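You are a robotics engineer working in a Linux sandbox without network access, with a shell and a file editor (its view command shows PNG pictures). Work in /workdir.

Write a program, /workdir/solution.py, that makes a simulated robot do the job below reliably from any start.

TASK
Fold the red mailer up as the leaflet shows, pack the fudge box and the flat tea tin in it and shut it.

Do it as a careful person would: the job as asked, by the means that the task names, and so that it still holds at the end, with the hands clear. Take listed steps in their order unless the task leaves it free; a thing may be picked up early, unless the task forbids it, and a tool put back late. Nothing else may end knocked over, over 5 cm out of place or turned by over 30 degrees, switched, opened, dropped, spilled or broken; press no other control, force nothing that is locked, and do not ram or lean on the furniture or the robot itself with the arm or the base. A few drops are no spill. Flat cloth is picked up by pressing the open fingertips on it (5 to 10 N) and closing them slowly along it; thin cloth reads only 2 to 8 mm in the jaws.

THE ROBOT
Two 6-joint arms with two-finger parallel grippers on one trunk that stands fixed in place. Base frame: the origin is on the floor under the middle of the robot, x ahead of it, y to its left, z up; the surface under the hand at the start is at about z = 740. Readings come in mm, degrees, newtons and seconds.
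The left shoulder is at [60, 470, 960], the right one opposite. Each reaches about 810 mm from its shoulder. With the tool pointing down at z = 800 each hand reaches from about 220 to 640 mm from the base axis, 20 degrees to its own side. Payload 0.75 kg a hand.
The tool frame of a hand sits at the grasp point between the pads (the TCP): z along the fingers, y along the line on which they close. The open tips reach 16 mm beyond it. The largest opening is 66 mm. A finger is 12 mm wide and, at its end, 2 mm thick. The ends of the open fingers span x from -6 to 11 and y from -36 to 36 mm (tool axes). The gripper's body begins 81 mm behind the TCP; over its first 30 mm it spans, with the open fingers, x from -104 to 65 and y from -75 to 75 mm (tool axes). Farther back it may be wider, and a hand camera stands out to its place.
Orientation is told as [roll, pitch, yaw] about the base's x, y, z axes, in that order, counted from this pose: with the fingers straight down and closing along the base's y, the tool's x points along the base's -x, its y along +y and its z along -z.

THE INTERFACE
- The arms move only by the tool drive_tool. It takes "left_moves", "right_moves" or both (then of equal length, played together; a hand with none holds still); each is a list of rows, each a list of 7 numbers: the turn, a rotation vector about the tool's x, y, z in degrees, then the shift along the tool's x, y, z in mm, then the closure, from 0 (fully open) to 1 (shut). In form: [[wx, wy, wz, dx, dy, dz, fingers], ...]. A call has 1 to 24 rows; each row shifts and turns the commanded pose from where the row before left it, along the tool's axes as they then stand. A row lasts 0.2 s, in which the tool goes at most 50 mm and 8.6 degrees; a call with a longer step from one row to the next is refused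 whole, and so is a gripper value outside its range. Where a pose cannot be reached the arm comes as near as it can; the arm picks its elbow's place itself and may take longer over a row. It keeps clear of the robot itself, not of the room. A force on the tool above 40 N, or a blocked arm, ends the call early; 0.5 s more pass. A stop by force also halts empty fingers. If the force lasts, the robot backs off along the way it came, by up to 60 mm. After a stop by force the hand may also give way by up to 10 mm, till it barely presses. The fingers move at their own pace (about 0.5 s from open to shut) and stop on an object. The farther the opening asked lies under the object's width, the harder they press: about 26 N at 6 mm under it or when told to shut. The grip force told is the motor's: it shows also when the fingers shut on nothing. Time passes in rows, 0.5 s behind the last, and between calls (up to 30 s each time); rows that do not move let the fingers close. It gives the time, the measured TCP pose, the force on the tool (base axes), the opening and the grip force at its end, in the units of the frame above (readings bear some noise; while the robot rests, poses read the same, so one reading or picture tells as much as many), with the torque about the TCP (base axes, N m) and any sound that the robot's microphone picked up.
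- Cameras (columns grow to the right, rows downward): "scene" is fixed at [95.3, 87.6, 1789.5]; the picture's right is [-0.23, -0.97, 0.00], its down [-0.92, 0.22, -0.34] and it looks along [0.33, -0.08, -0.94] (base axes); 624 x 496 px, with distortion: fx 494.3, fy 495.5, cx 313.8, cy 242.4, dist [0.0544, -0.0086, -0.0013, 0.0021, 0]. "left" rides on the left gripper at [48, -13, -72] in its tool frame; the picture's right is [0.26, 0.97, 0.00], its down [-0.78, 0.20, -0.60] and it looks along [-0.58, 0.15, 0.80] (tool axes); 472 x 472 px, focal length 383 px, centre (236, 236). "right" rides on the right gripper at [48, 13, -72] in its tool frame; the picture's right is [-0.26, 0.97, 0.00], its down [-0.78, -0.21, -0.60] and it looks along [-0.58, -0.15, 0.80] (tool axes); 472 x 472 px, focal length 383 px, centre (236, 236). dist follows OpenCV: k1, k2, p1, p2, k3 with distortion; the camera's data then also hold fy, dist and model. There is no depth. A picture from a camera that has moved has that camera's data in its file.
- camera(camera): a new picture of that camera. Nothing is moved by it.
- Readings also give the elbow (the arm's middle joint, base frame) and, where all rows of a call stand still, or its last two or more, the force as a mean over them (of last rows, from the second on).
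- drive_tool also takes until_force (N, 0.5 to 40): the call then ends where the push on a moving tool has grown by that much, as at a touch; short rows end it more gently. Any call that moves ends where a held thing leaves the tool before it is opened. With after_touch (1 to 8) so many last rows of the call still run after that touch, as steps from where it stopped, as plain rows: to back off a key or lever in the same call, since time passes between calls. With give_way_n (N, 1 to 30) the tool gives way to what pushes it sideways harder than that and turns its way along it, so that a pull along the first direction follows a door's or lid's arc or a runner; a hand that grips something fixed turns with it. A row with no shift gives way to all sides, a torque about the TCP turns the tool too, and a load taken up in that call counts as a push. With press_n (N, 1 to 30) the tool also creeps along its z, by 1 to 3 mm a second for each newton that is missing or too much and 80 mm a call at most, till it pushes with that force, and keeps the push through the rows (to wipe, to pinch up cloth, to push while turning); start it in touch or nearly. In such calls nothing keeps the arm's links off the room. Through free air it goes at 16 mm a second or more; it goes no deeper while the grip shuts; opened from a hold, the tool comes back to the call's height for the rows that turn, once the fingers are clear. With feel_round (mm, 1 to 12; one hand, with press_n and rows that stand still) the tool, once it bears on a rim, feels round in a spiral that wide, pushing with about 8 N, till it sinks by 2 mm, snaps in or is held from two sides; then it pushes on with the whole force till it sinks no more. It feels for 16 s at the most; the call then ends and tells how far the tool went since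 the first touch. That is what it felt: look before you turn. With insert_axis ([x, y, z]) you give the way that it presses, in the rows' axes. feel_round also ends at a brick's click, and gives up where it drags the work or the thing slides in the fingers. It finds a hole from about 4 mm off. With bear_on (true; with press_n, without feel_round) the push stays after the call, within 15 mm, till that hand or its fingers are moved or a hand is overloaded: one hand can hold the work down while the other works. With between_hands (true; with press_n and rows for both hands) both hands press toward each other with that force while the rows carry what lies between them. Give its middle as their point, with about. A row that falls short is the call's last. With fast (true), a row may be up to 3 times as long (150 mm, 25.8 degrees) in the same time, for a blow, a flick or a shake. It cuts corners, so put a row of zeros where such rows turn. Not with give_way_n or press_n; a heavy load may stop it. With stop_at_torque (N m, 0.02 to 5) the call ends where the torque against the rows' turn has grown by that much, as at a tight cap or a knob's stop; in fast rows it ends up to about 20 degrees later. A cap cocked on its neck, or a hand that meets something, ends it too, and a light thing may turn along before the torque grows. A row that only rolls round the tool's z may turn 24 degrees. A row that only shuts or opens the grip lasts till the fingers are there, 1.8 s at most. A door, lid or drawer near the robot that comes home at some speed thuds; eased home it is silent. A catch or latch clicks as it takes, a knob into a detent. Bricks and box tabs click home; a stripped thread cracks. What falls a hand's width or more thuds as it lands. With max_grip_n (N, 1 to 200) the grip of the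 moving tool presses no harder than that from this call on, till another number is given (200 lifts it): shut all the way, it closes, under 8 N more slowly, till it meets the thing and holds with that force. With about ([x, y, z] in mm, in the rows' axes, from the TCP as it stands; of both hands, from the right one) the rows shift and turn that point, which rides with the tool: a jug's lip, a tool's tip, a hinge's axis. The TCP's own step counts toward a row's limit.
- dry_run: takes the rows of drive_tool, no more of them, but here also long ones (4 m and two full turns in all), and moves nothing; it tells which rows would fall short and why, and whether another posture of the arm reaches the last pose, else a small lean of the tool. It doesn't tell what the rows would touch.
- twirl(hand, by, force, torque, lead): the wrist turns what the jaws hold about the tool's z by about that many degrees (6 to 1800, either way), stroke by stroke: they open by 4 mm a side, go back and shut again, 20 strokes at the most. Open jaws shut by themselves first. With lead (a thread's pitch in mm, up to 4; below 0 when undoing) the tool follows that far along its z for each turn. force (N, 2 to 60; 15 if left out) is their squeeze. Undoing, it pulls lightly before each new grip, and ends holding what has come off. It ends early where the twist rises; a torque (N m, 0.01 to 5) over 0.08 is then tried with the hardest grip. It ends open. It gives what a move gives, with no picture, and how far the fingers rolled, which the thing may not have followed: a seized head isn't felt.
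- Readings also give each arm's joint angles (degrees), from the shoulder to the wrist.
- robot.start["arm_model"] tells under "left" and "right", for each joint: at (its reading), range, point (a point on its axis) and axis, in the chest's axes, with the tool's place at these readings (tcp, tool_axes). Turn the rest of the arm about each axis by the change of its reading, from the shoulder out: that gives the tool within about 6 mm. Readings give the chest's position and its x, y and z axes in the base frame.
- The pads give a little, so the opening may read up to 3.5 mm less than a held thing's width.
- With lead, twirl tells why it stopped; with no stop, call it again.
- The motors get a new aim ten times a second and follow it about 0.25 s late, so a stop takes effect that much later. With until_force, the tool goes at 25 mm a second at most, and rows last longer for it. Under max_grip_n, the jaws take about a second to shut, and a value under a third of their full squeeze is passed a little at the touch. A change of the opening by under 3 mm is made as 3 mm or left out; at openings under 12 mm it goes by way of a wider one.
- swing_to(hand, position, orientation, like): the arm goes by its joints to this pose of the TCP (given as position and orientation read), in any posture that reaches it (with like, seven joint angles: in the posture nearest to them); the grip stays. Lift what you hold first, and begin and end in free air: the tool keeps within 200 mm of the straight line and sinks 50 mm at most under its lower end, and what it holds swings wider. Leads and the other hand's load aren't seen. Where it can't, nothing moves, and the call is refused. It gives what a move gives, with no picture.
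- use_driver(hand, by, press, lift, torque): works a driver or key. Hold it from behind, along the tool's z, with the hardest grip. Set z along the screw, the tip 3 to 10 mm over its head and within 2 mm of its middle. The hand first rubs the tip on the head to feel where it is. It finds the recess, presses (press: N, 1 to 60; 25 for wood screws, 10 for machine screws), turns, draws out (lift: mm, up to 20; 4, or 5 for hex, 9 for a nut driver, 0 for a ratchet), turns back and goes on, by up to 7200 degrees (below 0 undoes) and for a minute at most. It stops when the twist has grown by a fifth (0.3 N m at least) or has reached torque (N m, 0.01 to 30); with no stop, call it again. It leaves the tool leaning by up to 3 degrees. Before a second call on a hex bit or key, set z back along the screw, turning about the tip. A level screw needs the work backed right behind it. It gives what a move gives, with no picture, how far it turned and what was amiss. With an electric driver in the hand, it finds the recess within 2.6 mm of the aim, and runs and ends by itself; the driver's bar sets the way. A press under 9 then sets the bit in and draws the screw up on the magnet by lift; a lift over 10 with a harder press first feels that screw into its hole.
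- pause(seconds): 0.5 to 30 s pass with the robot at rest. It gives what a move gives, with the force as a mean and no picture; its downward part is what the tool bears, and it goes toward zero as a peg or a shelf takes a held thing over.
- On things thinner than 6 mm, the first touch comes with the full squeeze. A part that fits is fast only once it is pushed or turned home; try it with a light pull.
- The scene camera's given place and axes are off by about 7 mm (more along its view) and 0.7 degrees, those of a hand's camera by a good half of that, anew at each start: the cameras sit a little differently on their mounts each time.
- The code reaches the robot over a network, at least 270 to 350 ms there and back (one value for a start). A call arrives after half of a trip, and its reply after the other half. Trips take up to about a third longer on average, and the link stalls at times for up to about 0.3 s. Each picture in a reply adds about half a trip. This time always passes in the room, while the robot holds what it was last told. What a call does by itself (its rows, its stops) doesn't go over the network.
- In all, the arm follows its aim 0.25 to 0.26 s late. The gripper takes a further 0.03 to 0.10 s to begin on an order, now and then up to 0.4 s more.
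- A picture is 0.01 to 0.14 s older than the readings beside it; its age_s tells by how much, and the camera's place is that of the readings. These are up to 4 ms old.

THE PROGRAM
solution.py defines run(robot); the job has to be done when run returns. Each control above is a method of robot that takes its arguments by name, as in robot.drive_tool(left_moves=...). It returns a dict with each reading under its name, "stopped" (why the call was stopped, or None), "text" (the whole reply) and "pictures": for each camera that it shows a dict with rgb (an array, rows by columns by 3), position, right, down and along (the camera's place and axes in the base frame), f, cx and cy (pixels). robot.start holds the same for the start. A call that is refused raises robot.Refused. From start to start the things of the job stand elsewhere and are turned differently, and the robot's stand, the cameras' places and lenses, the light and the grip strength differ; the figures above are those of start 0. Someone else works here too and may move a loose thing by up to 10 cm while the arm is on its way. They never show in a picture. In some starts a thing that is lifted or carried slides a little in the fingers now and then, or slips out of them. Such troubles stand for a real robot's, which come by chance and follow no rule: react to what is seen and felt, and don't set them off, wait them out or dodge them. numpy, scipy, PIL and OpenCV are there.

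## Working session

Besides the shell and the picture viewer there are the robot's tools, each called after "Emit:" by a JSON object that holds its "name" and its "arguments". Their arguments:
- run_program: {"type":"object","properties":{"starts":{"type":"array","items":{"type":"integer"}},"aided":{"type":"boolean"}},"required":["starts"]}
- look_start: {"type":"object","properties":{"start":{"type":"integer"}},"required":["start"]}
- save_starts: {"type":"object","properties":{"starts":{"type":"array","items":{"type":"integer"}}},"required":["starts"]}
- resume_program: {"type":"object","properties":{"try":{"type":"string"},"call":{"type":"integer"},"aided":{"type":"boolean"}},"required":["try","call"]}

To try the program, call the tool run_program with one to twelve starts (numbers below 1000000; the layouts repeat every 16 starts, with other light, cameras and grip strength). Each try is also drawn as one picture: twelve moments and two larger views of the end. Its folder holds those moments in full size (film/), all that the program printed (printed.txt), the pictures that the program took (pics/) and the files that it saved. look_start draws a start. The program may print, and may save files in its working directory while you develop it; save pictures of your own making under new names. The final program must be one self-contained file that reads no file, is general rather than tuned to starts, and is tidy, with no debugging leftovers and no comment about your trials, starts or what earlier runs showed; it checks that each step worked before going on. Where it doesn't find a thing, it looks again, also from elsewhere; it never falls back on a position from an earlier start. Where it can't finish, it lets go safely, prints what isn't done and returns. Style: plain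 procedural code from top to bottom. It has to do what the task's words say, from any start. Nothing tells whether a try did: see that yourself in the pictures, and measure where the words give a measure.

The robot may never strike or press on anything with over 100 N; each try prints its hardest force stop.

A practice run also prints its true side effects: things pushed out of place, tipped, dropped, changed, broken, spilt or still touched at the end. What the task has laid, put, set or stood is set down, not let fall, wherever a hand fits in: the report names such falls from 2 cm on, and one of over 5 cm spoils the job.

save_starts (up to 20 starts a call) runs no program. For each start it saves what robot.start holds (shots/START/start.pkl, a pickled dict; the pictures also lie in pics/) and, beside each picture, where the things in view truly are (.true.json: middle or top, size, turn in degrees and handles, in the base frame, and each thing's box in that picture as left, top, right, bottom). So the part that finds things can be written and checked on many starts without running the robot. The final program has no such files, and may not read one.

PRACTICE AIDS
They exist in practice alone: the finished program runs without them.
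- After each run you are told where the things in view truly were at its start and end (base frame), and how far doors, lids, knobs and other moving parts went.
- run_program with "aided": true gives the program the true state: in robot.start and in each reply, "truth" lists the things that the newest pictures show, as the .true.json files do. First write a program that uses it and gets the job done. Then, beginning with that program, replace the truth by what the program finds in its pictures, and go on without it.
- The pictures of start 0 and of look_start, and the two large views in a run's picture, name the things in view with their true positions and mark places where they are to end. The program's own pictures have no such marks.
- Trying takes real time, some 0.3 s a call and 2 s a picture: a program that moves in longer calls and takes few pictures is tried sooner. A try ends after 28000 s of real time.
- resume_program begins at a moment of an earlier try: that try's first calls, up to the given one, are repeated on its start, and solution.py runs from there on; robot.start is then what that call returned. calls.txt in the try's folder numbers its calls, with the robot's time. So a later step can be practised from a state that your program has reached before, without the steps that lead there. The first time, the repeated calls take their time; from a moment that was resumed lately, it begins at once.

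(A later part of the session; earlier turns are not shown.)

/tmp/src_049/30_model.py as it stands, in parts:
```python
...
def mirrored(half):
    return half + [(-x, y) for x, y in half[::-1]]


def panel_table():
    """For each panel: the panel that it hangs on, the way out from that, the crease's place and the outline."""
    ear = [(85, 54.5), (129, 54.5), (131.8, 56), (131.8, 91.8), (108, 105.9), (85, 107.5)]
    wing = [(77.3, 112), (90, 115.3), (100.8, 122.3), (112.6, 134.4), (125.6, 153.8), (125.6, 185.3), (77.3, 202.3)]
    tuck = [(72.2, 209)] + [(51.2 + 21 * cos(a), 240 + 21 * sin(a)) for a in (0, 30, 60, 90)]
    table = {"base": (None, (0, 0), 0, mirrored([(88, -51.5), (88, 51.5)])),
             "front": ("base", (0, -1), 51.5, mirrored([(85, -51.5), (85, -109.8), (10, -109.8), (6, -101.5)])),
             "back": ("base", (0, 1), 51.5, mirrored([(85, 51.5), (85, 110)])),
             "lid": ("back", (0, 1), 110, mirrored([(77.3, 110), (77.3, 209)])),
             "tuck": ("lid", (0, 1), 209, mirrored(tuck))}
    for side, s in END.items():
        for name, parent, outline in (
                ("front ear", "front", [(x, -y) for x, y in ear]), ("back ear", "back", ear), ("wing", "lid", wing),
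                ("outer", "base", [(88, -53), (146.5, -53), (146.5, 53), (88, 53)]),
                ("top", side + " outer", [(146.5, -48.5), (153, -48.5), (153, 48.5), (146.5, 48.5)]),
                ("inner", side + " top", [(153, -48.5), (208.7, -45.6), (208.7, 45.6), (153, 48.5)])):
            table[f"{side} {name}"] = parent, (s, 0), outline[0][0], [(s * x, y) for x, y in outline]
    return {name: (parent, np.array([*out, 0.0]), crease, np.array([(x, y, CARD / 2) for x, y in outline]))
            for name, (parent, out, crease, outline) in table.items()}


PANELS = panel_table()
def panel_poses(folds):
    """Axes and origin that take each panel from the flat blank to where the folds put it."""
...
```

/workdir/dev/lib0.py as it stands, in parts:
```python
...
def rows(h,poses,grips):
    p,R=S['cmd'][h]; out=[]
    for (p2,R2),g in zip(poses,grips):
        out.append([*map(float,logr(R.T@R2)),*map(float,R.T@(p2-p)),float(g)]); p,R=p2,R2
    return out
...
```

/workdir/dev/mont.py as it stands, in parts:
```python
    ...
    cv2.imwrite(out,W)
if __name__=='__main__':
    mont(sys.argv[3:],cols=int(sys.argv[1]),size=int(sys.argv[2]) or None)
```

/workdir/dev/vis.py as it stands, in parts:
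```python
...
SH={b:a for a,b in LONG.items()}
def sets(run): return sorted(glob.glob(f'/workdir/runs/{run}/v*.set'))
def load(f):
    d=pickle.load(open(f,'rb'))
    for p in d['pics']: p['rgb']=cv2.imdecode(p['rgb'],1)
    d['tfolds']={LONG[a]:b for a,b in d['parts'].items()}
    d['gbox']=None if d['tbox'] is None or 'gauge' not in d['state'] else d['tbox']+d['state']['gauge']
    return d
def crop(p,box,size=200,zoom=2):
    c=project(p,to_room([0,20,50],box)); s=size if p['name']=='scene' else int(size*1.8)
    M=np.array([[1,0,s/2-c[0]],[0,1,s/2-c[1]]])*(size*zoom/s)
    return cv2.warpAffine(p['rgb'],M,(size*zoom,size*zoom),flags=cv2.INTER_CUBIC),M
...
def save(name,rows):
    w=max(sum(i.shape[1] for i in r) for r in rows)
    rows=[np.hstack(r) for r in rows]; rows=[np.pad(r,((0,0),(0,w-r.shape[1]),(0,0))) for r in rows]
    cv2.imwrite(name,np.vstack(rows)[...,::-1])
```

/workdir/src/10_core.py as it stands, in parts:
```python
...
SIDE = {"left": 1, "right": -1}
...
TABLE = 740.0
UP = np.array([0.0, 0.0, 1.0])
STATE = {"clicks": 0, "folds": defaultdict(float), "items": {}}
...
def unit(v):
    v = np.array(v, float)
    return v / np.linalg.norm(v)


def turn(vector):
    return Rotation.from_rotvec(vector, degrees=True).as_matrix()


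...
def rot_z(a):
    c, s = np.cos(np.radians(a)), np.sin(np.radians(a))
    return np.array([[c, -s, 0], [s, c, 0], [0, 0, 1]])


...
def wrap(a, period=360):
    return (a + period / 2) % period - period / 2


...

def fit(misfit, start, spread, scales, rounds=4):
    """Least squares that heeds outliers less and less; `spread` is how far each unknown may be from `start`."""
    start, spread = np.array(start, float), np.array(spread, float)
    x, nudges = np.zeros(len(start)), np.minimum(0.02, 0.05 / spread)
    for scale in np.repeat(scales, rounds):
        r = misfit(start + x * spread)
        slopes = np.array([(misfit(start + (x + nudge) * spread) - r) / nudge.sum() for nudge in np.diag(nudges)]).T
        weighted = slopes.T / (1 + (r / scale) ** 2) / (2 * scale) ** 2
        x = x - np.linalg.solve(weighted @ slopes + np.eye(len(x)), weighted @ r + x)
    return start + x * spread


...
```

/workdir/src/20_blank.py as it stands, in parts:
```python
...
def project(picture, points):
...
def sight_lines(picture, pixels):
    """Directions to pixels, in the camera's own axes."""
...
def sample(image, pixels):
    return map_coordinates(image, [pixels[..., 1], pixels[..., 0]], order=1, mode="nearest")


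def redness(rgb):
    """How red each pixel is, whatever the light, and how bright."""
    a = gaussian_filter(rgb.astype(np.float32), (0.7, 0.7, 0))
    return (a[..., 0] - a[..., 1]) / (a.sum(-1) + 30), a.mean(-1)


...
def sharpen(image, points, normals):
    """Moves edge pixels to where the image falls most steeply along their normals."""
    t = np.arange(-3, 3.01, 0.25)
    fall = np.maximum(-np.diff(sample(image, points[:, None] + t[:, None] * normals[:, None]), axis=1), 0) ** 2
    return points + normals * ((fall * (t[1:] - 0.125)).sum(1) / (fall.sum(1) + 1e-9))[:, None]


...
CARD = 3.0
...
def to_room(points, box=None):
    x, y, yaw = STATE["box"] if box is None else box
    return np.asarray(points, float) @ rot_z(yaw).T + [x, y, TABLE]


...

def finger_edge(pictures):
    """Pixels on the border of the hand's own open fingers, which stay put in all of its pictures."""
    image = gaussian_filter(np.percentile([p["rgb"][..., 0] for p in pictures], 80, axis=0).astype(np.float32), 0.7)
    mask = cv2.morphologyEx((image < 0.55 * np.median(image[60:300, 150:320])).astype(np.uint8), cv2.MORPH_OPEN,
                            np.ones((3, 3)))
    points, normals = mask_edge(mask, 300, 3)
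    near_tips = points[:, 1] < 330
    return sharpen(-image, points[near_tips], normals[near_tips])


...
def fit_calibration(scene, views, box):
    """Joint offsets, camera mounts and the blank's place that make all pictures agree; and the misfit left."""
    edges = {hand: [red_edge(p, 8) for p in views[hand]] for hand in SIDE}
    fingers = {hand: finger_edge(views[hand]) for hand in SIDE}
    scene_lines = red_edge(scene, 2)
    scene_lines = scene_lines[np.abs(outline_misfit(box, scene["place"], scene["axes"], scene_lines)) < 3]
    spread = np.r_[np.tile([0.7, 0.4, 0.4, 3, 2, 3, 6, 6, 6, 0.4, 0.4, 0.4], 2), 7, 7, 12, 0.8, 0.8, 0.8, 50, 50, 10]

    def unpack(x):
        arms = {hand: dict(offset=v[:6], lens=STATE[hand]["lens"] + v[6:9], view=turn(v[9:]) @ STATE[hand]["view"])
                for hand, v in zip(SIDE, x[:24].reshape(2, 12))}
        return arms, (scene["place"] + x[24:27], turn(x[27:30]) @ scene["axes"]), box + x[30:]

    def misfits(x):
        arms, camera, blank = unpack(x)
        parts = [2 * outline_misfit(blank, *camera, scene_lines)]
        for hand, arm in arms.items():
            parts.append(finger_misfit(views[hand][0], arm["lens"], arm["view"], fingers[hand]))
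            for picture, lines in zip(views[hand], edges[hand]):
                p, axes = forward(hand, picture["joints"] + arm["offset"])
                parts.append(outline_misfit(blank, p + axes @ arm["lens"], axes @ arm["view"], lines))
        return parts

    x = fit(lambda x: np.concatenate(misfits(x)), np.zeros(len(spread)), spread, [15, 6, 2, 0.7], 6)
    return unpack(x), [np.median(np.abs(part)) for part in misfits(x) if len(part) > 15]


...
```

View /tmp/m.png

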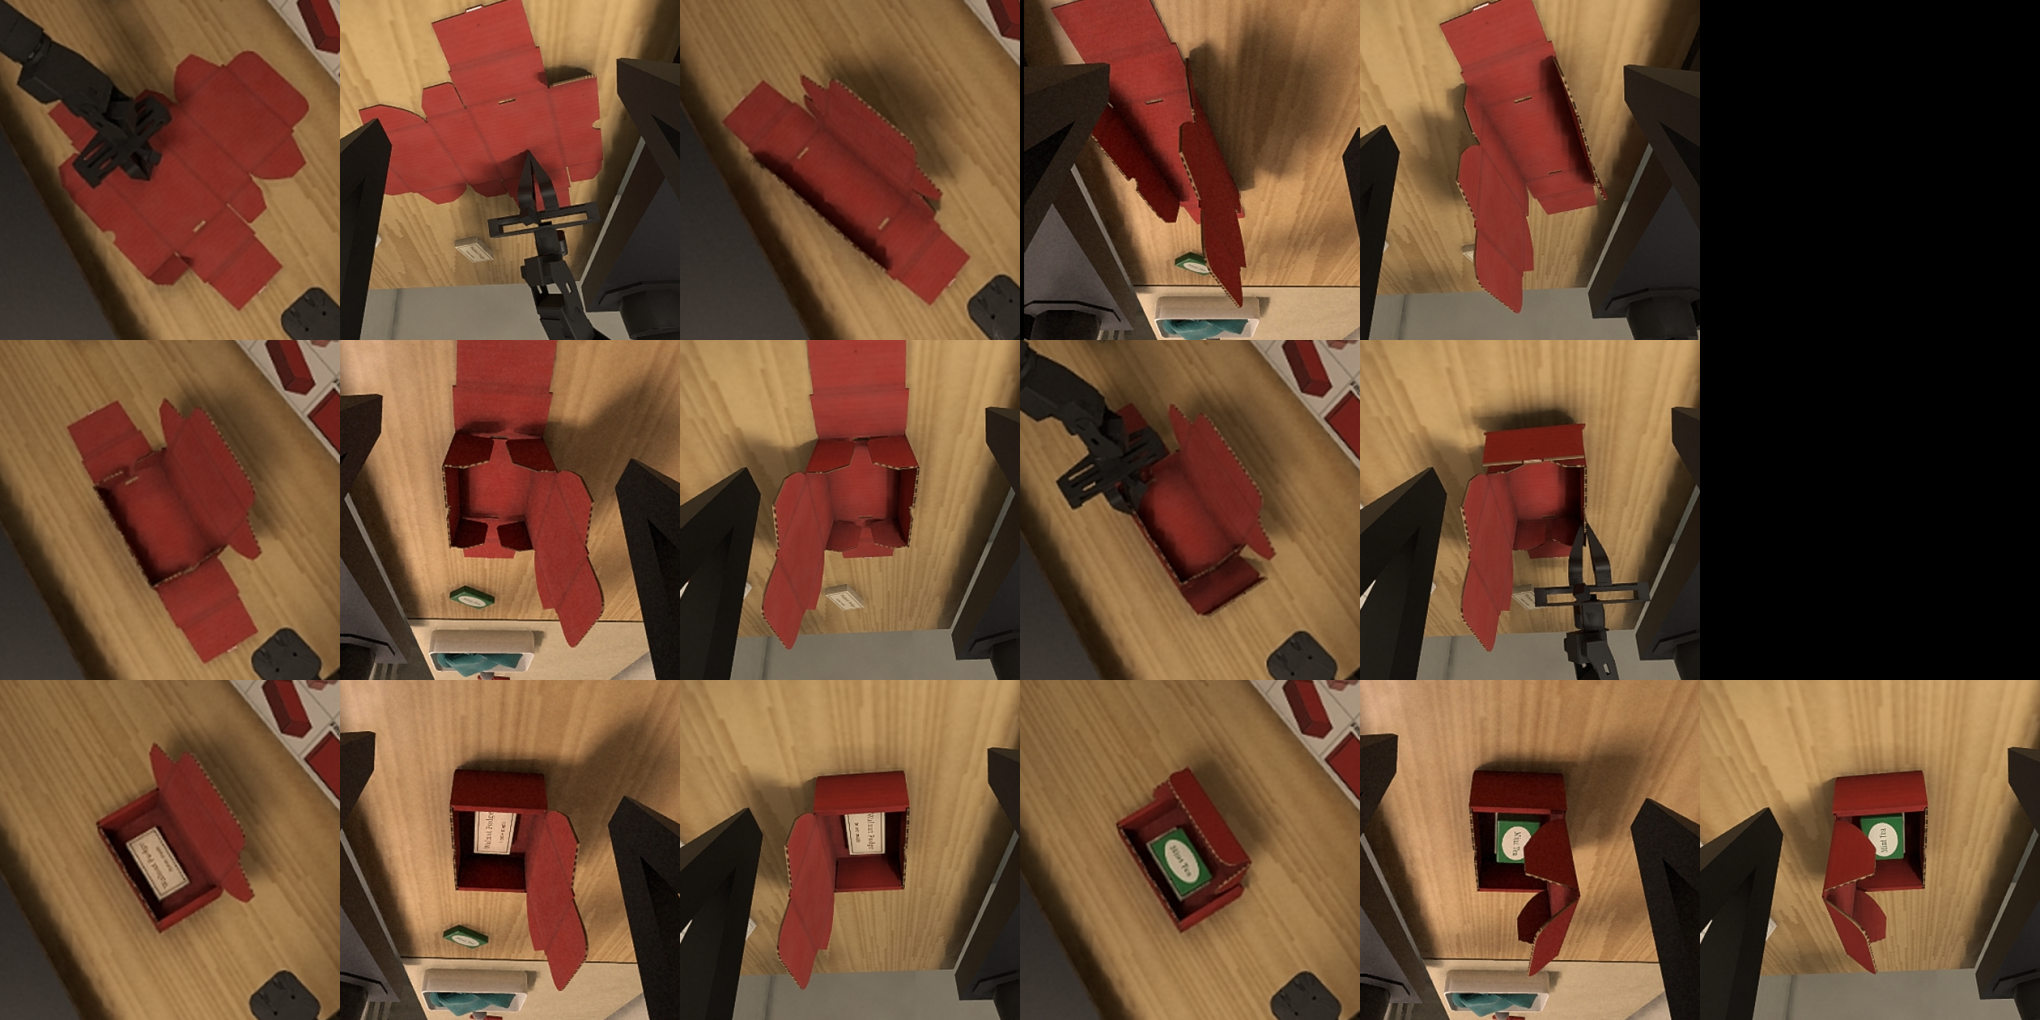

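```bash
cd /workdir; cat > /tmp/p4.py <<'EOF'
s=open('src/30_model.py').read()
s=s.replace('mirrored([(85, -51.5), (85, -109.8), (10, -109.8), (6, -101.5)])','mirrored([(85, -51.5), (85, -109.8)])')
open('src/30_model.py','w').write(s)
EOF
python3 /tmp/p4.py
cat > src/35_survey.py <<'EOF'


def slab(name):
    """A panel as a solid: its bounding planes (normal and place), which of them are red, and points along its edges."""
    _, out, _, outline = PANELS[name]
    creases = [-out] + [way for parent, way, _, _ in PANELS.values() if parent == name]
    planes, red, edges = [[0, 0, 1, CARD], [0, 0, -1, 0]], [True, True], []
    for a, b in zip(outline, np.roll(outline, 1, 0)):
        normal = unit(np.cross(b - a, UP))
        normal *= np.sign(normal @ (a - outline.mean(0)))
        planes.append([*normal, normal @ a])
        red.append(any(normal @ way > 0.999 for way in creases))
        count = int(np.linalg.norm(b - a) / 7) + 1
        edges += [[a + k * (b - a) + face * CARD * UP, unit(b - a)]
                  for k in (np.arange(count) + 0.5) / count for face in (-0.5, 0.5)]
    return np.array(planes), np.array(red), np.array(edges)


SLABS = {name: slab(name) for name in PANELS}
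FOLDS = list(PANELS)[1:]


def room_poses(box, folds):
    return {name: (rot_z(box[2]) @ axes, to_room(origin, box)) for name, (axes, origin) in panel_poses(folds).items()}


def trace(place, rays, poses, behind=None):
    """For rays from a camera: how near the first panel is that they meet (0 for none), and whether it is red there."""
    near, red = (np.zeros(len(rays)), np.zeros(len(rays), bool)) if behind is None else map(np.copy, behind)
    for name, (axes, origin) in poses.items():
        planes, painted, _ = SLABS[name]
        normals = planes[:, :3] @ axes.T
        gaps = planes[:, 3] + normals @ (origin - place)
        nearness = (normals / gaps[:, None]).astype(np.float32) @ rays.T.astype(np.float32)
        entry = nearness[gaps < 0].min(0)
        hit = np.flatnonzero((entry > near) & (entry > nearness[gaps > 0].max(0)))
        near[hit], red[hit] = entry[hit], painted[gaps < 0][nearness[:, hit][gaps < 0].argmin(0)]
    return near, red


def rays_through(picture, pixels):
    return sight_lines(picture, pixels) @ picture["axes"].T


def weigh_colours(picture):
    """Adds to a picture its redness, where it is dark grey like the arms, and how much each pixel speaks for card."""
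    rgb = gaussian_filter(picture["rgb"].astype(np.float32), (0.7, 0.7, 0))
    red, bright = redness(picture["rgb"])
    grey = rgb[..., 0] < 1.25 * rgb[..., 2] + 8
    picture.update(red=red, arm=(grey & (bright < 0.6 * np.median(bright[~grey]))).astype(np.float32),
                   card=np.clip((red - 0.2) / 0.06, -1, 1) * ~grey)


def search_place(scene, box, folds, reach=160, turns=range(-40, 41, 4)):
    """The place and turn, near the given ones, where the mailer covers the most red and the least wood."""
    cells = np.stack(np.meshgrid(*[np.arange(-300 - reach, 301 + reach, 4.0)] * 2), -1)
    points = np.dstack([cells + box[:2], np.full(cells.shape[:2], TABLE + CARD)])
    view = sample(scene["card"], project(scene, points)).astype(np.float32)
    rays = points[reach // 4:-reach // 4, reach // 4:-reach // 4].reshape(-1, 3) - scene["place"]
    found = []
    for change in turns:
        shape = trace(scene["place"], rays, room_poses(box + change * UP, folds))[1].reshape(151, 151)
        _, score, _, corner = cv2.minMaxLoc(cv2.matchTemplate(view, shape.astype(np.float32), cv2.TM_CCORR))
        found.append((score, *(4 * np.array(corner) - reach), change))
    return box + max(found)[1:]


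def hangs_on(name, others):
    return name is not None and (name in others or hangs_on(PANELS[name][0], others))


def search_fold(pictures, box, folds, name):
    """The folds with one panel, or a whole side wall, at the angle that fits the pictures best."""
    options = [{name: a} for a in range(-30, 180, 3)]
    if name.endswith("outer"):
        options = [{name: a, name.replace("outer", "top"): b, name.replace("outer", "inner"): b}
                   for a in range(0, 91, 10) for b in range(0, 91, 6)]
    moving = [other for other in FOLDS if hangs_on(other, [name])]
    poses = room_poses(box, folds)
    options = [{}] + options
    tried = [{other: pose for other, pose in room_poses(box, {**folds, **option}).items() if other in moving} for option in options]
    corners = np.array([np.vstack([PANELS[other][3] @ axes.T + origin for other, (axes, origin) in t.items()]) for t in tried])
    scores = np.where(corners[..., 2].min(1) < TABLE - 6, -np.inf, 0.0)
    for picture in pictures:
        step, seen = 1 if picture["name"] == "scene" else 2, project(picture, corners).reshape(-1, 2)
        low, high = np.clip([seen.min(0), seen.max(0)], 0, np.array(picture["card"].shape[::-1]) - 1).astype(int)
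        pixels = np.mgrid[low[0]:high[0] + 1:step, low[1]:high[1] + 1:step].reshape(2, -1).T
        rays, card = rays_through(picture, pixels), picture["card"][pixels[:, 1], pixels[:, 0]]
        rest = trace(picture["place"], rays, {other: pose for other, pose in poses.items() if other not in moving})
        for k in np.flatnonzero(np.isfinite(scores)):
            scores[k] += card[trace(picture["place"], rays, tried[k], rest)[1]].sum()
    scores[0] += 10
    return {**folds, **options[np.argmax(scores)]}


def edge_points(poses):
    return np.vstack([SLABS[name][2] @ axes.T + [origin, np.zeros(3)] for name, (axes, origin) in poses.items()])


def match_edges(picture, poses, reach):
    """Edge points of the model where red should end in a picture, their normals, and where it does end (or nan)."""
    points, ways = edge_points(poses).transpose(1, 0, 2)
    pixels = project(picture, points)
    along = project(picture, points + ways) - pixels
    normals = along[:, ::-1] * [1, -1] / np.linalg.norm(along, axis=1)[:, None]
    (near, red), (near_too, red_too) = [trace(picture["place"], rays_through(picture, pixels + side * 0.3 * normals), poses)
                                        for side in (-1, 1)]
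    depth = (points - picture["place"]) @ picture["axes"][:, 2]
    framed = np.all((pixels > 3) & (pixels < np.array(picture["red"].shape[::-1]) - 4), axis=1)
    chosen = np.flatnonzero((red != red_too) & (np.maximum(near, near_too) * (depth - 6) < 1) & framed
                            & (sample(picture["arm"], pixels) < 0.5))
    pixels, normals = pixels[chosen], normals[chosen] * np.where(red[chosen], 1, -1)[:, None]
    t = np.arange(-reach - 2, reach + 2.1, 0.5)
    lines = pixels[:, None] + t[:, None] * normals[:, None]
    red, arm = np.minimum(sample(picture["red"], lines), 0.36), sample(picture["arm"], lines)
    fall = (red[:, 1:-7] - red[:, 7:-1]) * (red[:, 1:-7] > 0.2) * (np.maximum(arm[:, 8:], arm[:, 4:-4]) < 0.5)
    best = np.argmax(fall * (1 - 0.5 * (t[4:-4] / reach) ** 2), axis=1)
    found = sharpen(picture["red"], lines[np.arange(len(best)), best + 4], normals)
    return chosen, normals, np.where(fall[np.arange(len(best)), best] > 0.06, (found * normals).sum(1), np.nan)


def fit_mailer(pictures, box, folds, rounds):
    """Place, turn and folds that bring the model's edges onto those in the pictures, and the share that then agree."""
    start = np.r_[box, [folds.get(name, 0.0) for name in FOLDS], np.zeros(3 * len(pictures))]
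    lying = {name: (PANELS[name][3] @ axes.T + origin)[:, 2].max() < 8 for name, (axes, origin) in panel_poses(folds).items()}
    spread = np.r_[10, 10, 5, [0.5 if lying[name] else 4 for name in FOLDS],
                   np.repeat([0.01 if picture["name"] == "scene" else 0.4 for picture in pictures], 3)]

    def unpack(x):
        turns = x[3 + len(FOLDS):].reshape(-1, 3)
        return room_poses(x[:3], dict(zip(FOLDS, x[3:]))), [dict(p, axes=p["axes"] @ turn(v)) for p, v in zip(pictures, turns)]

    def misfit(x):
        poses, views = unpack(x)
        points = edge_points(poses)[:, 0]
        return np.concatenate([(project(view, points[chosen]) * normals).sum(1) - found
                               for view, (chosen, normals, found) in zip(views, matches)])

    x = start
    for reach in rounds:
        poses, views = unpack(x)
        matches = [match_edges(view, poses, max(2, reach / 2) if view["name"] == "scene" else reach) for view in views]
        x = fit(lambda x: np.nan_to_num(misfit(x)), x, spread, [reach / 5], 2)
    DEBUG.update(views=unpack(x)[1], poses=unpack(x)[0], matches=matches, x=x)
    return x[:3], dict(zip(FOLDS, x[3:])), np.mean(np.abs(misfit(x)) < 1.5)


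DEBUG = {}


def measure(pictures, box, folds, names):
    for picture in pictures:
        weigh_colours(picture)
    box = search_place(pictures[0], box, folds)
    if names:
        box = fit_mailer(pictures[:1], box, folds, [12, 6])[0]
    for name in names:
        if not name.endswith(("top", "inner")):
            folds = search_fold(pictures, box, folds, name)
    return fit_mailer(pictures, box, folds, [12, 8, 5, 3])
EOF
cat > dev/veval.py <<'EOF'
"""python3 dev/veval.py run [nums] : survey against the truth"""
exec(open('/workdir/dev/vis.py').read())
def rigid(run):
    d=pickle.load(open(sets(run)[1],'rb')); return d['tbox'],d['state']['gauge']
def true_box(d,ref):
    if d['tbox'] is None: return None
    p0,g=ref; return np.r_[(rot_z(g[2])[:2,:2]@(d['tbox']-p0)[:2])+p0[:2]+g[:2],d['tbox'][2]+g[2]]
def show(d,box):
    row=[]
    pts=edge_points(DEBUG['poses'])[:,0]
    for v,(ch,nr,fd) in zip(DEBUG['views'],DEBUG['matches']):
        im,M=crop(v,box,210,3); px=project(v,pts[ch]); r=(px*nr).sum(1)-fd
        for p,e in zip(px@M[:,:2].T+M[:,2],r): cv2.circle(im,tuple(np.round(p*16).astype(int)),24,(0,255,0) if abs(e)<1.5 else (0,128,255) if np.isnan(e) else (255,255,0),-1,cv2.LINE_AA,4)
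        row.append(im)
    return row
if __name__=='__main__':
    run=sys.argv[1]; ref=rigid(run); rows=[]
    for f in sets(run):
        if len(sys.argv)>2 and f[-7:-4] not in sys.argv[2:]: continue
        d=load(f)
        if d['tag']!='survey': continue
        STATE.update(d['state']); t=time.process_time()
        box,folds,q=measure(d['pics'],STATE['box'],dict(STATE['folds']),[n for n in d['extra'] if n!='base'])
        tb=true_box(d,ref)
        print(f[-7:-4],len(d['pics']),f'{time.process_time()-t:.1f}s q{q:.2f}',None if tb is None else wrap(box-tb),' '.join(f'{SH[n]}:{folds[n]:.0f}/{d["tfolds"].get(n,0):.0f}' for n in FOLDS if abs(folds[n]-d['tfolds'].get(n,0))>3.5 or n in d['extra']))
        if len(sys.argv)>2: rows.append(show(d,box))
    if rows: save('/tmp/m.png',rows)
EOF
export OMP_NUM_THREADS=1; python3 dev/veval.py 052_start5
```

```text
069 3 0.7s q0.89 [-0.  -0.2  0.1] 
076 1 0.5s q0.91 [ 0.2 -0.3  0. ] 
085 3 0.7s q0.89 [ 0.5 -0.7  0.5] 
091 2 0.6s q0.86 [ 0.5 -0.8  0.5] 
102 2 0.7s q0.90 [ 0.6 -0.7  0.5] Rfe:46/45
122 3 1.0s q0.83 [ 0.6 -0.3  0.1] F:87/86 Rfe:2/2
132 3 1.4s q0.89 [ 0.5 -0.5  0.1] 
138 2 0.8s q0.85 [ 0.3 -1.   0.1] 
149 2 0.7s q0.89 [ 0.5 -0.8  0.3] Rbe:44/43
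172 3 1.4s q0.88 [ 0.9 -0.8  0.2] B:86/85 Rbe:-1/0
182 3 0.6s q0.92 [0.2 0.  0.3] 
188 2 0.7s q0.87 [ 0.4 -0.8  0.4] 
208 3 1.6s q0.92 [ 0.2 -0.2  0.3] Rfe:89/88 Rbe:88/86
213 2 1.2s q0.87 [ 0.1 -0.1  0.3] 
232 3 1.0s q0.90 [ 0.4 -0.3  0.2] Lfe:89/88 Lbe:87/85
243 3 1.1s q0.91 [ 0.5 -0.5  0.3] B:86/86
249 2 0.5s q0.84 [ 0.8 -0.3  0.7] 
258 2 0.9s q0.85 [ 0.7 -0.1  0. ] Rout:6/6 Rtop:16/10 Rin:16/34
269 2 1.2s q0.83 [ 0.7 -0.1  0.1] Rout:44/44 Rtop:18/1 Rin:18/34
300 3 1.0s q0.88 [0.5 0.3 0.1] Lbe:88/85 Rout:92/90 Rtop:92/95 Rin:88/84
306 2 0.6s q0.86 [ 0.7  0.2 -0. ] 
315 2 0.9s q0.84 [ 0.3 -0.4  0.6] Lout:6/6 Ltop:16/10 Lin:16/34
326 2 0.9s q0.84 [ 0.1 -0.1  0.6] Lout:43/44 Ltop:31/1 Lin:2/34
357 3 1.0s q0.88 [0.9 0.4 0.6] Lbe:85/89 Lout:91/90 Ltop:93/95 Lin:88/84
367 2 0.6s q0.82 [0.3 0.3 0.3] Rout:94/90
388 3 0.6s q0.92 [1.  0.2 0.3] 
398 2 0.4s q0.87 [1.  0.2 0.5] 
419 3 0.4s q0.91 [1.1 0.2 0.1] 
425 2 0.6s q0.87 [0.5 0.5 0.1] 
455 3 1.0s q0.90 [0.9 0.4 0.7] TUCK:53/55 Rwing:87/86
461 2 0.6s q0.87 [0.6 0.3 0.7] 
483 3 1.0s q0.91 [ 1.6 -0.   0. ] TUCK:53/54 Lwing:86/86
489 2 0.6s q0.86 [ 1.1 -0.3  0.1] Rout:93/90
512 3 1.1s q0.87 [0.2 0.4 0.5] LID:90/91 TUCK:90/88
```

```bash
cd /workdir; cat > dev/vall.py <<'EOF'
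"""python3 dev/vall.py [noise] runs... : worst cases of survey, with the estimates chained and the start disturbed"""
import os; os.environ['OMP_NUM_THREADS']=os.environ['OPENBLAS_NUM_THREADS']='1'
src=open('/workdir/dev/veval.py').read(); exec(src[:src.index("if __name__")])
from multiprocessing import Pool
cv2.setNumThreads(1)
NOISE=float(sys.argv[1])
def one(run):
    ref=rigid(run); out=[]; E=[]; Q=[]; T=[]; rng=np.random.default_rng(1)
    for f in sets(run):
        d=load(f)
        if d['tag']!='survey': continue
        STATE.update(d['state']); t=time.process_time(); folds=dict(STATE['folds']); box=STATE['box'].copy()
        if NOISE:
            box+=rng.uniform(-1,1,3)*[70,70,25]*NOISE
            for n in list(folds):
                if folds[n]>20: folds[n]+=rng.uniform(-5,5)
            for n in d['extra']: 
                if n!='base' and rng.random()<.7: folds[n]=rng.uniform(0,100)
        box,folds,q=measure(d['pics'],box,folds,[n for n in d['extra'] if n!='base'])
        tb=true_box(d,ref); T.append(time.process_time()-t); Q.append(q); tf=defaultdict(float,d['tfolds'])
        e=np.zeros(3) if tb is None else wrap(box-tb); E.append(e)
        for s in ('left','right'):
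            for F in (folds,tf): F[s+' inner']+=F[s+' top']; F[s+' top']=0
        bad=[n for n in FOLDS if abs(folds[n]-tf[n])>(10 if 'inner' in n else 4.5 if n in d['extra'] else 7) and not ('ear' in n and tf[n.split()[0]+' outer']>80)]
        if bad or q<0.7 or np.abs(e*[1,1,2]).max()>3: out.append(f'   {f[-7:-4]} {len(d["pics"])} q{q:.2f} {e} '+' '.join(f'{SH[n]}{"*"*(n in d["extra"])}:{folds[n]:.0f}/{tf[n]:.0f}' for n in bad))
    return f'{run} n={len(E)} median {np.median(E,0)} sd {np.std(E,0)} q {min(Q):.2f}/{np.median(Q):.2f} t {np.mean(T):.1f}/{max(T):.1f}\n'+''.join(o+'\n' for o in out[:int(os.environ.get("N",6))])+(f'   ... {len(out)}\n' if len(out)>6 else '')
runs=[os.path.basename(r) for a in sys.argv[2:] for r in sorted(glob.glob('/workdir/runs/'+a))]
with Pool(2) as p: print(''.join(p.map(one,runs,1)))
EOF
time python3 dev/vall.py 0 '052_*'
```

```text
052_start1 n=35 median [0.9 0.1 0.1] sd [0.5 0.6 0.2] q 0.81/0.87 t 0.9/2.5
   254 2 q0.84 [0.8 0.5 0.2] Rin*:30/56
   321 2 q0.88 [1.4 0.6 0.2] Lin*:30/53
052_start11 n=36 median [ 0.1  0.6 -0.3] sd [0.3 0.5 0.2] q 0.79/0.87 t 0.7/1.5
   264 2 q0.87 [-0.1  0.  -0.3] Rin*:33/58
   321 2 q0.90 [ 0.3  0.4 -0.5] Lin*:37/48
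052_start12 n=11 median [-0.6  0.8 -0.2] sd [0.2 0.4 0.2] q 0.86/0.88 t 1.0/2.9
   144 3 q0.87 [-0.3  1.4 -0.4] Lfe*:46/0
   169 3 q0.86 [-0.3  1.3  0.3] Lfe*:46/0
052_start2 n=37 median [ 0.9  0.5 -0.4] sd [0.8 0.7 0.2] q 0.83/0.88 t 0.9/1.8
   259 2 q0.86 [ 1.   1.2 -0.5] Rin*:34/48
   315 2 q0.89 [ 1.4 -0.1 -0.2] Lin*:39/49
052_start3 n=38 median [-0.4  0.7 -0.2] sd [0.3 0.4 0.2] q 0.80/0.90 t 0.9/2.9
   291 2 q0.84 [-0.7  0.7 -0.4] Rin*:29/54
052_start5 n=34 median [ 0.5 -0.2  0.3] sd [0.3 0.4 0.2] q 0.82/0.87 t 0.9/2.0
   258 2 q0.85 [ 0.7 -0.1  0. ] Rin*:32/43
   315 2 q0.84 [ 0.3 -0.4  0.6] Lin*:31/44
052_start8 n=39 median [-0.2  0.  -0.3] sd [0.3 0.8 0.2] q 0.81/0.90 t 0.9/3.1
   255 2 q0.92 [-0.3 -0.2 -0.5] Rin*:29/54
   311 2 q0.91 [-0.1 -0.5 -0.2] Lin*:34/45
052_start9 n=36 median [-0.2 -0.4  0.5] sd [0.3 0.5 0.2] q 0.82/0.88 t 0.8/1.5
   251 2 q0.85 [ 0.1 -0.9  0.5] Rin*:33/55

real	2m7.089s
user	3m52.975s
sys	0m0.705s
```

```bash
cd /workdir; export OMP_NUM_THREADS=1; python3 dev/veval.py 052_start1 254; cp /tmp/m.png /tmp/m1.png; python3 dev/veval.py 052_start12 144; python3 - <<'EOF'
import cv2,numpy as np,pickle
a=cv2.imread('/tmp/m1.png');b=cv2.imread('/tmp/m.png'); cv2.imwrite('/tmp/m.png',np.vstack([np.pad(a,((0,0),(0,b.shape[1]-a.shape[1]),(0,0))),b]))
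d=pickle.load(open('/workdir/runs/052_start1/v254.set','rb')); print(d['fresh'],[ (a['name'],a.get('now')) for a in d['truth'] if 'right' in a['name']])
EOF
```

```text
254 2 0.7s q0.84 [0.8 0.5 0.2] Rout:6/6 Rtop:15/54 Rin:15/1
144 3 2.8s q0.87 [-0.3  1.4 -0.4] F:-2/0 B:0/0 LID:0/-0 TUCK:-3/-0 Lfe:46/0 Lbe:-3/0 Lwing:-3/0 Lout:-1/0 Ltop:0/0 Lin:0/-0 Rfe:0/-0 Rbe:-0/0 Rwing:-2/0 Rout:-0/0 Rtop:1/1 Rin:-0/-0
{'Lfe': 89.7, 'F': 89.5, 'Lbe': 82.8, 'Lout': 0.7, 'Ltop': 0.4, 'B': 83.1, 'Lwing': 0.0, 'LID': 0.2, 'Rfe': 88.1, 'Lin': 0.2, 'Rbe': 84.0, 'Rout': 5.8} [('red mailer right front ear', 88.1), ('red mailer right back ear', 84.0), ('red mailer right outer wall', 5.8)]
```

View /tmp/m.png

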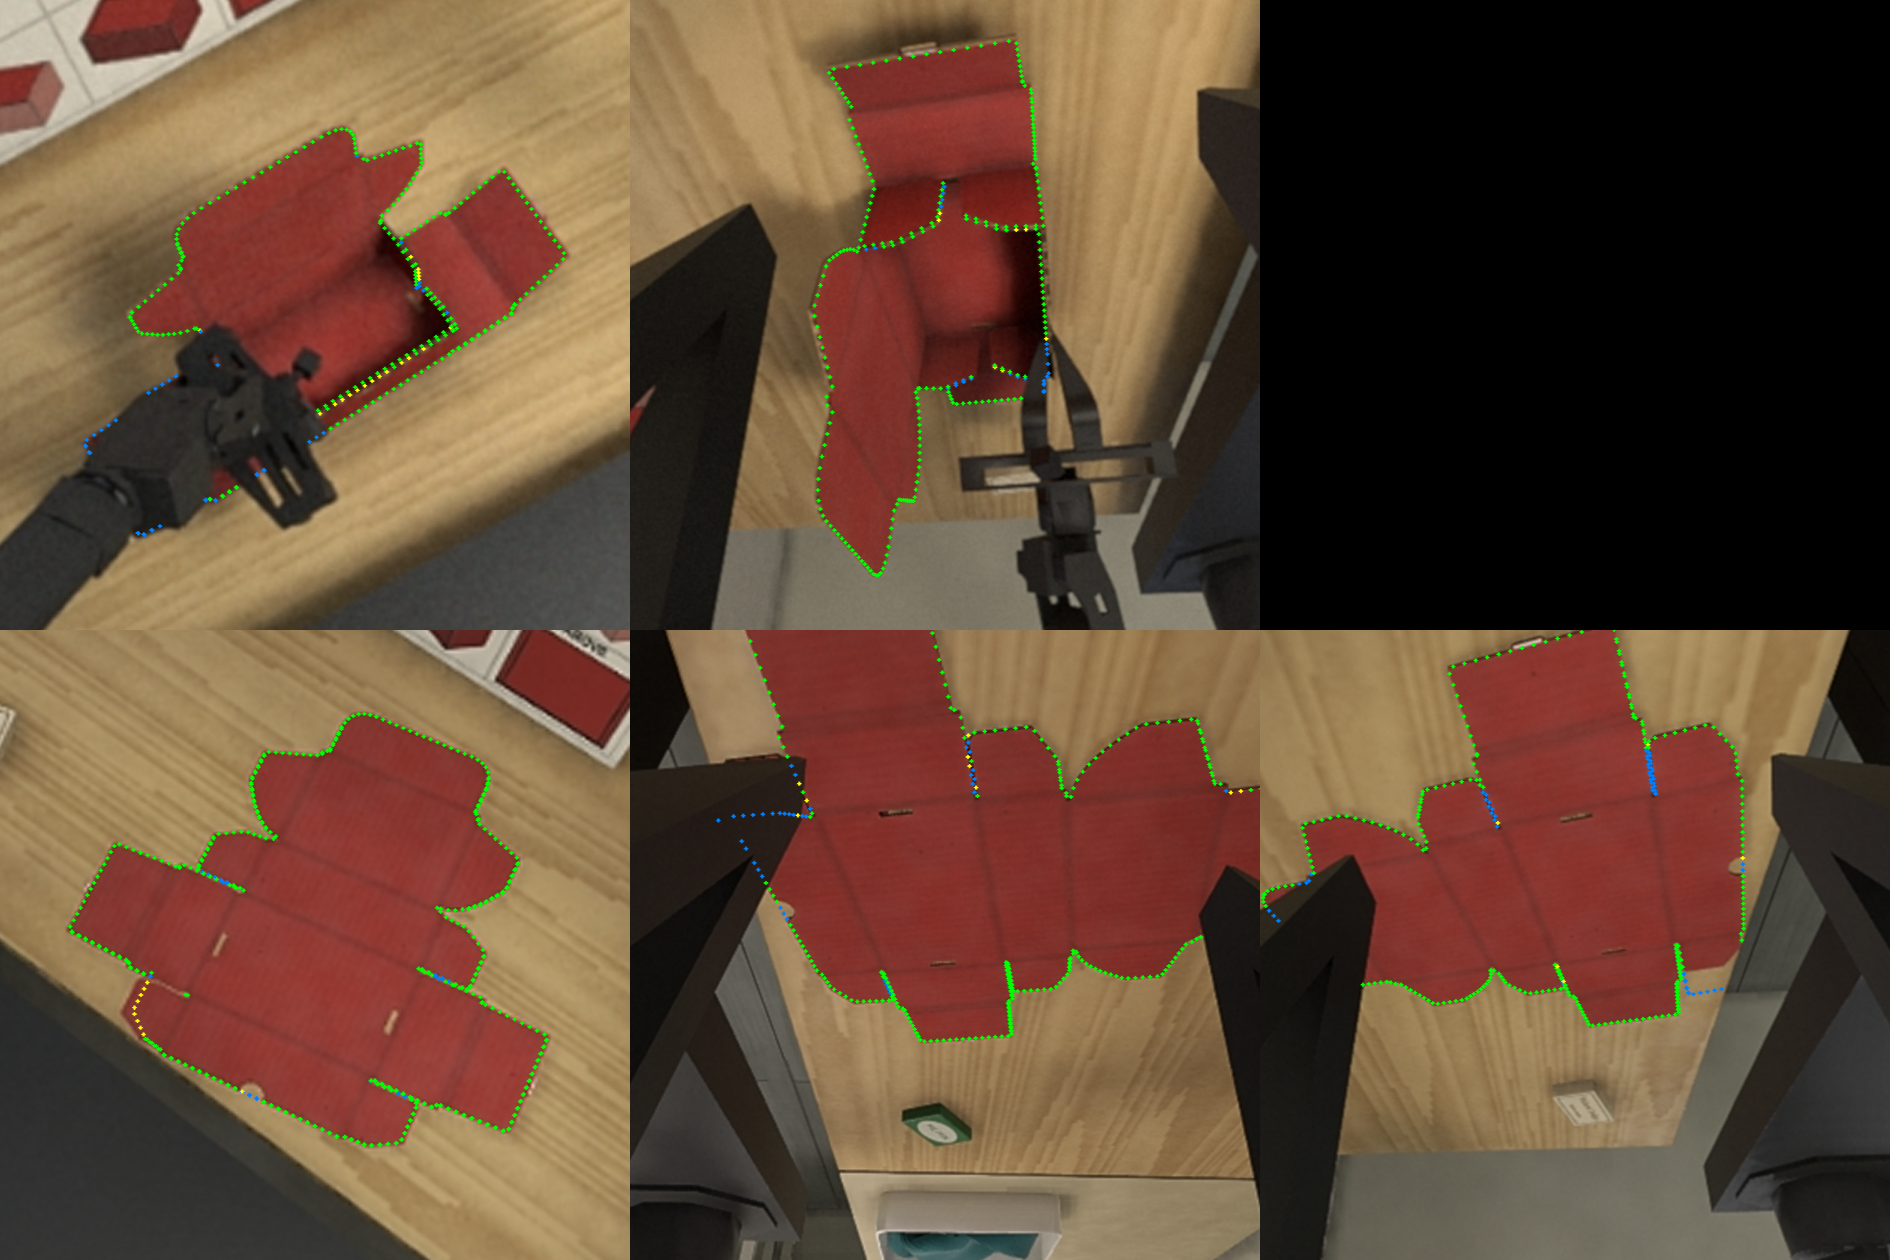

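```bash
cd /workdir; cat > /tmp/p5.py <<'EOF'
def sub(f,a,b,n=1):
    s=open(f).read(); assert s.count(a)>=1,(f,a); open(f,'w').write(s.replace(a,b))
sub('src/10_core.py','def fit(misfit, start, spread, scales, rounds=4):','def fit(misfit, start, spread, scales, rounds=4, guess=None):')
sub('src/10_core.py','x, nudges = np.zeros(len(start)), np.minimum','x, nudges = ((start if guess is None else guess) - start) / spread, np.minimum')
sub('src/35_survey.py','x = fit(lambda x: np.nan_to_num(misfit(x)), x, spread, [reach / 5], 2)','x = fit(lambda x: np.nan_to_num(misfit(x)), start, spread, [reach / 5], 2, x)')
sub('src/35_survey.py','''    picture.update(red=red, arm=(grey & (bright < 0.6 * np.median(bright[~grey]))).astype(np.float32),
                   card=np.clip((red - 0.2) / 0.06, -1, 1) * ~grey)''','''    arm = (bright < np.where(grey, 0.6, 0.3) * np.median(bright[~grey])) & (red < 0.2)
    if picture["name"] in SIDE:
        arm |= STATE[picture["name"]]["fingers"]
    picture.update(red=red, arm=arm.astype(np.float32), card=np.clip((red - 0.2) / 0.06, -1, 1) * ~grey * ~arm)''')
sub('src/20_blank.py','''def finger_edge(pictures):
    """Pixels on the border of the hand's own open fingers, which stay put in all of its pictures."""''','''def own_fingers(pictures):
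    """Pixels on the border of the hand's own open fingers, which stay put in all of its pictures, and their area."""''')
sub('src/20_blank.py','''    return sharpen(-image, points[near_tips], normals[near_tips])''','''    return sharpen(-image, points[near_tips], normals[near_tips]), cv2.dilate(mask, np.ones((5, 5))) > 0''')
sub('src/20_blank.py','fingers = {hand: finger_edge(views[hand]) for hand in SIDE}','fingers = {hand: own_fingers(views[hand]) for hand in SIDE}')
sub('src/20_blank.py','''view=turn(v[9:]) @ STATE[hand]["view"])
                for hand, v''','''view=turn(v[9:]) @ STATE[hand]["view"],
                           fingers=fingers[hand][1]) for hand, v''')
sub('src/20_blank.py','arm["view"], fingers[hand]))','arm["view"], fingers[hand][0]))')
open('dev/vis.py','a').write('''
import json
_FM={}
def run_pics(run):
    out=[]
    for f in sorted(glob.glob(f'/workdir/runs/{run}/pics/*.png')):
        out.append((os.path.basename(f)[:-4].split('_')[-1],f))
    return out
def finger_masks(run):
    if run not in _FM:
        P=[x for x in run_pics(run) if not os.path.basename(x[1]).startswith('000')]
        _FM[run]={h:own_fingers([dict(rgb=cv2.imread(f)[...,::-1]) for n,f in P if n==h][:7])[1] for h in SIDE}
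    return _FM[run]
_load=load
def load(f):
    d=_load(f)
    for h in SIDE:
        if 'fingers' not in d['state'][h]: d['state'][h]['fingers']=finger_masks(f.split('/')[-2])[h]
    return d
''')
EOF
python3 /tmp/p5.py; ls runs/052_start12/pics | head -12 | tr '\n' ' '; ls runs/052_start12/pics | wc -l; cat runs/052_start12/pics/$(ls runs/052_start12/pics | grep json | sed -n 5p) | head -c 700; head -c 600 runs/052_start12/calls.txt
```

```text
000_left.json 000_left.png 000_right.json 000_right.png 000_scene.json 000_scene.png 003_scene.json 003_scene.png 006_left.json 006_left.png 008_left.json 008_left.png 124
{"position": [272.9, 30.4, 1013.0], "right": [-0.3443, 0.7908, -0.5059], "down": [0.8681, 0.4735, 0.1493], "along": [0.3576, -0.3878, -0.8495], "f": 382.9, "cx": 236.0, "cy": 236.0, "age_s": 0.03}1 2.3 s swing_to
2 4.4 s swing_to
3 4.8 s camera
4 11.8 s drive_tool
5 12.1 s camera
6 14.7 s drive_tool
7 15.2 s camera
8 21.0 s drive_tool
9 24.5 s drive_tool
10 24.8 s camera
11 27.5 s drive_tool
12 27.8 s camera
13 31.6 s drive_tool
14 32.0 s camera
15 35.2 s drive_tool
16 35.5 s camera
17 41.4 s drive_tool
18 44.8 s drive_tool
19 45.2 s camera
20 51.0 s drive_tool
21 52.4 s drive_tool
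22 57.3 s drive_tool
23 57.7 s camera
24 60.5 s drive_tool
25 60.8 s camera
26 66.7 s drive_tool
27 69.0 s drive_tool
28 69.5 s camera
29 72.7 s drive_tool
30 73.0 s camera
31 78.9 s drive_tool
32 81.1 s dri
```

```bash
cd /workdir; time python3 dev/vall.py 1 '052_*' | grep -vE '^   [0-9]+ . q0\.[89]. \[[^]]*\] [LR]in\*:[0-9/]+$'
```

```text
052_start1 n=35 median [0.8 0.3 0.1] sd [0.6 0.5 0.2] q 0.66/0.87 t 0.8/1.6
   373 2 q0.66 [-1.6 -0.6 -0.5] F:77/90
   519 3 q0.90 [ 1.3  1.1 -0.3] LID*:99/92 TUCK*:114/88
052_start11 n=36 median [ 0.   0.5 -0.2] sd [0.5 1.  0.2] q 0.51/0.86 t 0.9/1.6
   275 2 q0.74 [ 0.2  0.  -0.2] Rout*:56/41 Rin*:6/35
   332 2 q0.51 [ 2.5 -5.  -0.2] Lout*:23/45 Lin*:59/40
   404 2 q0.69 [0.8 0.8 0.3] F:99/89
   ... 7
052_start12 n=11 median [-0.6  0.9 -0.2] sd [0.3 0.4 0.2] q 0.83/0.89 t 1.1/2.5
   144 3 q0.84 [-0.   1.  -0.3] F*:-5/0 B*:-6/0 LID*:6/-0 TUCK*:6/-0 Lwing*:6/0 Rwing*:9/0
   169 3 q0.83 [-0.5  0.9  0.4] B*:-7/0 LID*:11/-0 TUCK*:-5/0 Lfe*:-5/0 Rwing*:7/0
052_start2 n=37 median [ 0.9  0.5 -0.4] sd [0.8 0.7 0.2] q 0.84/0.89 t 0.6/1.6
   521 3 q0.89 [ 1.1 -0.1 -0.7] LID*:96/91 TUCK*:108/88
052_start3 n=38 median [-0.4  0.6 -0.3] sd [ 0.6 10.9  6.1] q 0.09/0.89 t 0.6/2.5
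   065 3 q0.76 [-0.3 -0.2 -0.1] TUCK*:12/-0 Lbe*:33/0 Lwing*:21/0 Rbe*:5/0 Rwing*:28/0
   291 2 q0.09 [ -3.7 -67.2 -38.2] Rout*:90/7 Rin*:168/54
   368 2 q0.75 [-0.7  3.  -0.4] Lout*:53/45 Lin*:22/35
   ... 8
052_start5 n=34 median [ 0.5 -0.2  0.3] sd [13.4 10.   5.8] q 0.09/0.88 t 0.6/1.1
   172 3 q0.09 [-78.9 -58.7  34.4] B*:29/85 Lbe:0/-10
   269 2 q0.78 [ 0.9 -0.2  0.2] Rin*:123/36
   326 2 q0.66 [0.1 8.3 0.7] Lout*:53/44
   ... 7
052_start8 n=39 median [-0.2  0.1 -0.3] sd [4.8 3.6 5. ] q 0.06/0.88 t 0.7/3.0
   311 2 q0.88 [-0.2 -0.4 -0.4] Lout*:0/6
   322 2 q0.58 [ 0.7 -7.9  0. ] Lout*:36/44 Rout:97/90
   380 3 q0.06 [-30.5  21.1 -32. ] F*:98/90 B*:80/90 TUCK*:-8/0 Lwing*:47/0 Lin*:168/179 Rwing*:177/1
   546 3 q0.90 [ 0.   1.4 -0.3] TUCK*:93/88
052_start9 n=36 median [-0.3 -0.5  0.5] sd [1.  0.5 0.2] q 0.55/0.87 t 0.6/1.5
   362 2 q0.67 [-3.1 -1.   0. ] F:79/90
   393 2 q0.55 [ 4.9 -0.4  1.1] F:104/89
   451 3 q0.63 [ 0.1 -0.1  0.4] TUCK*:11/56 Rwing*:65/90
   ... 7

real	1m46.569s
user	3m22.849s
sys	0m0.805s
```

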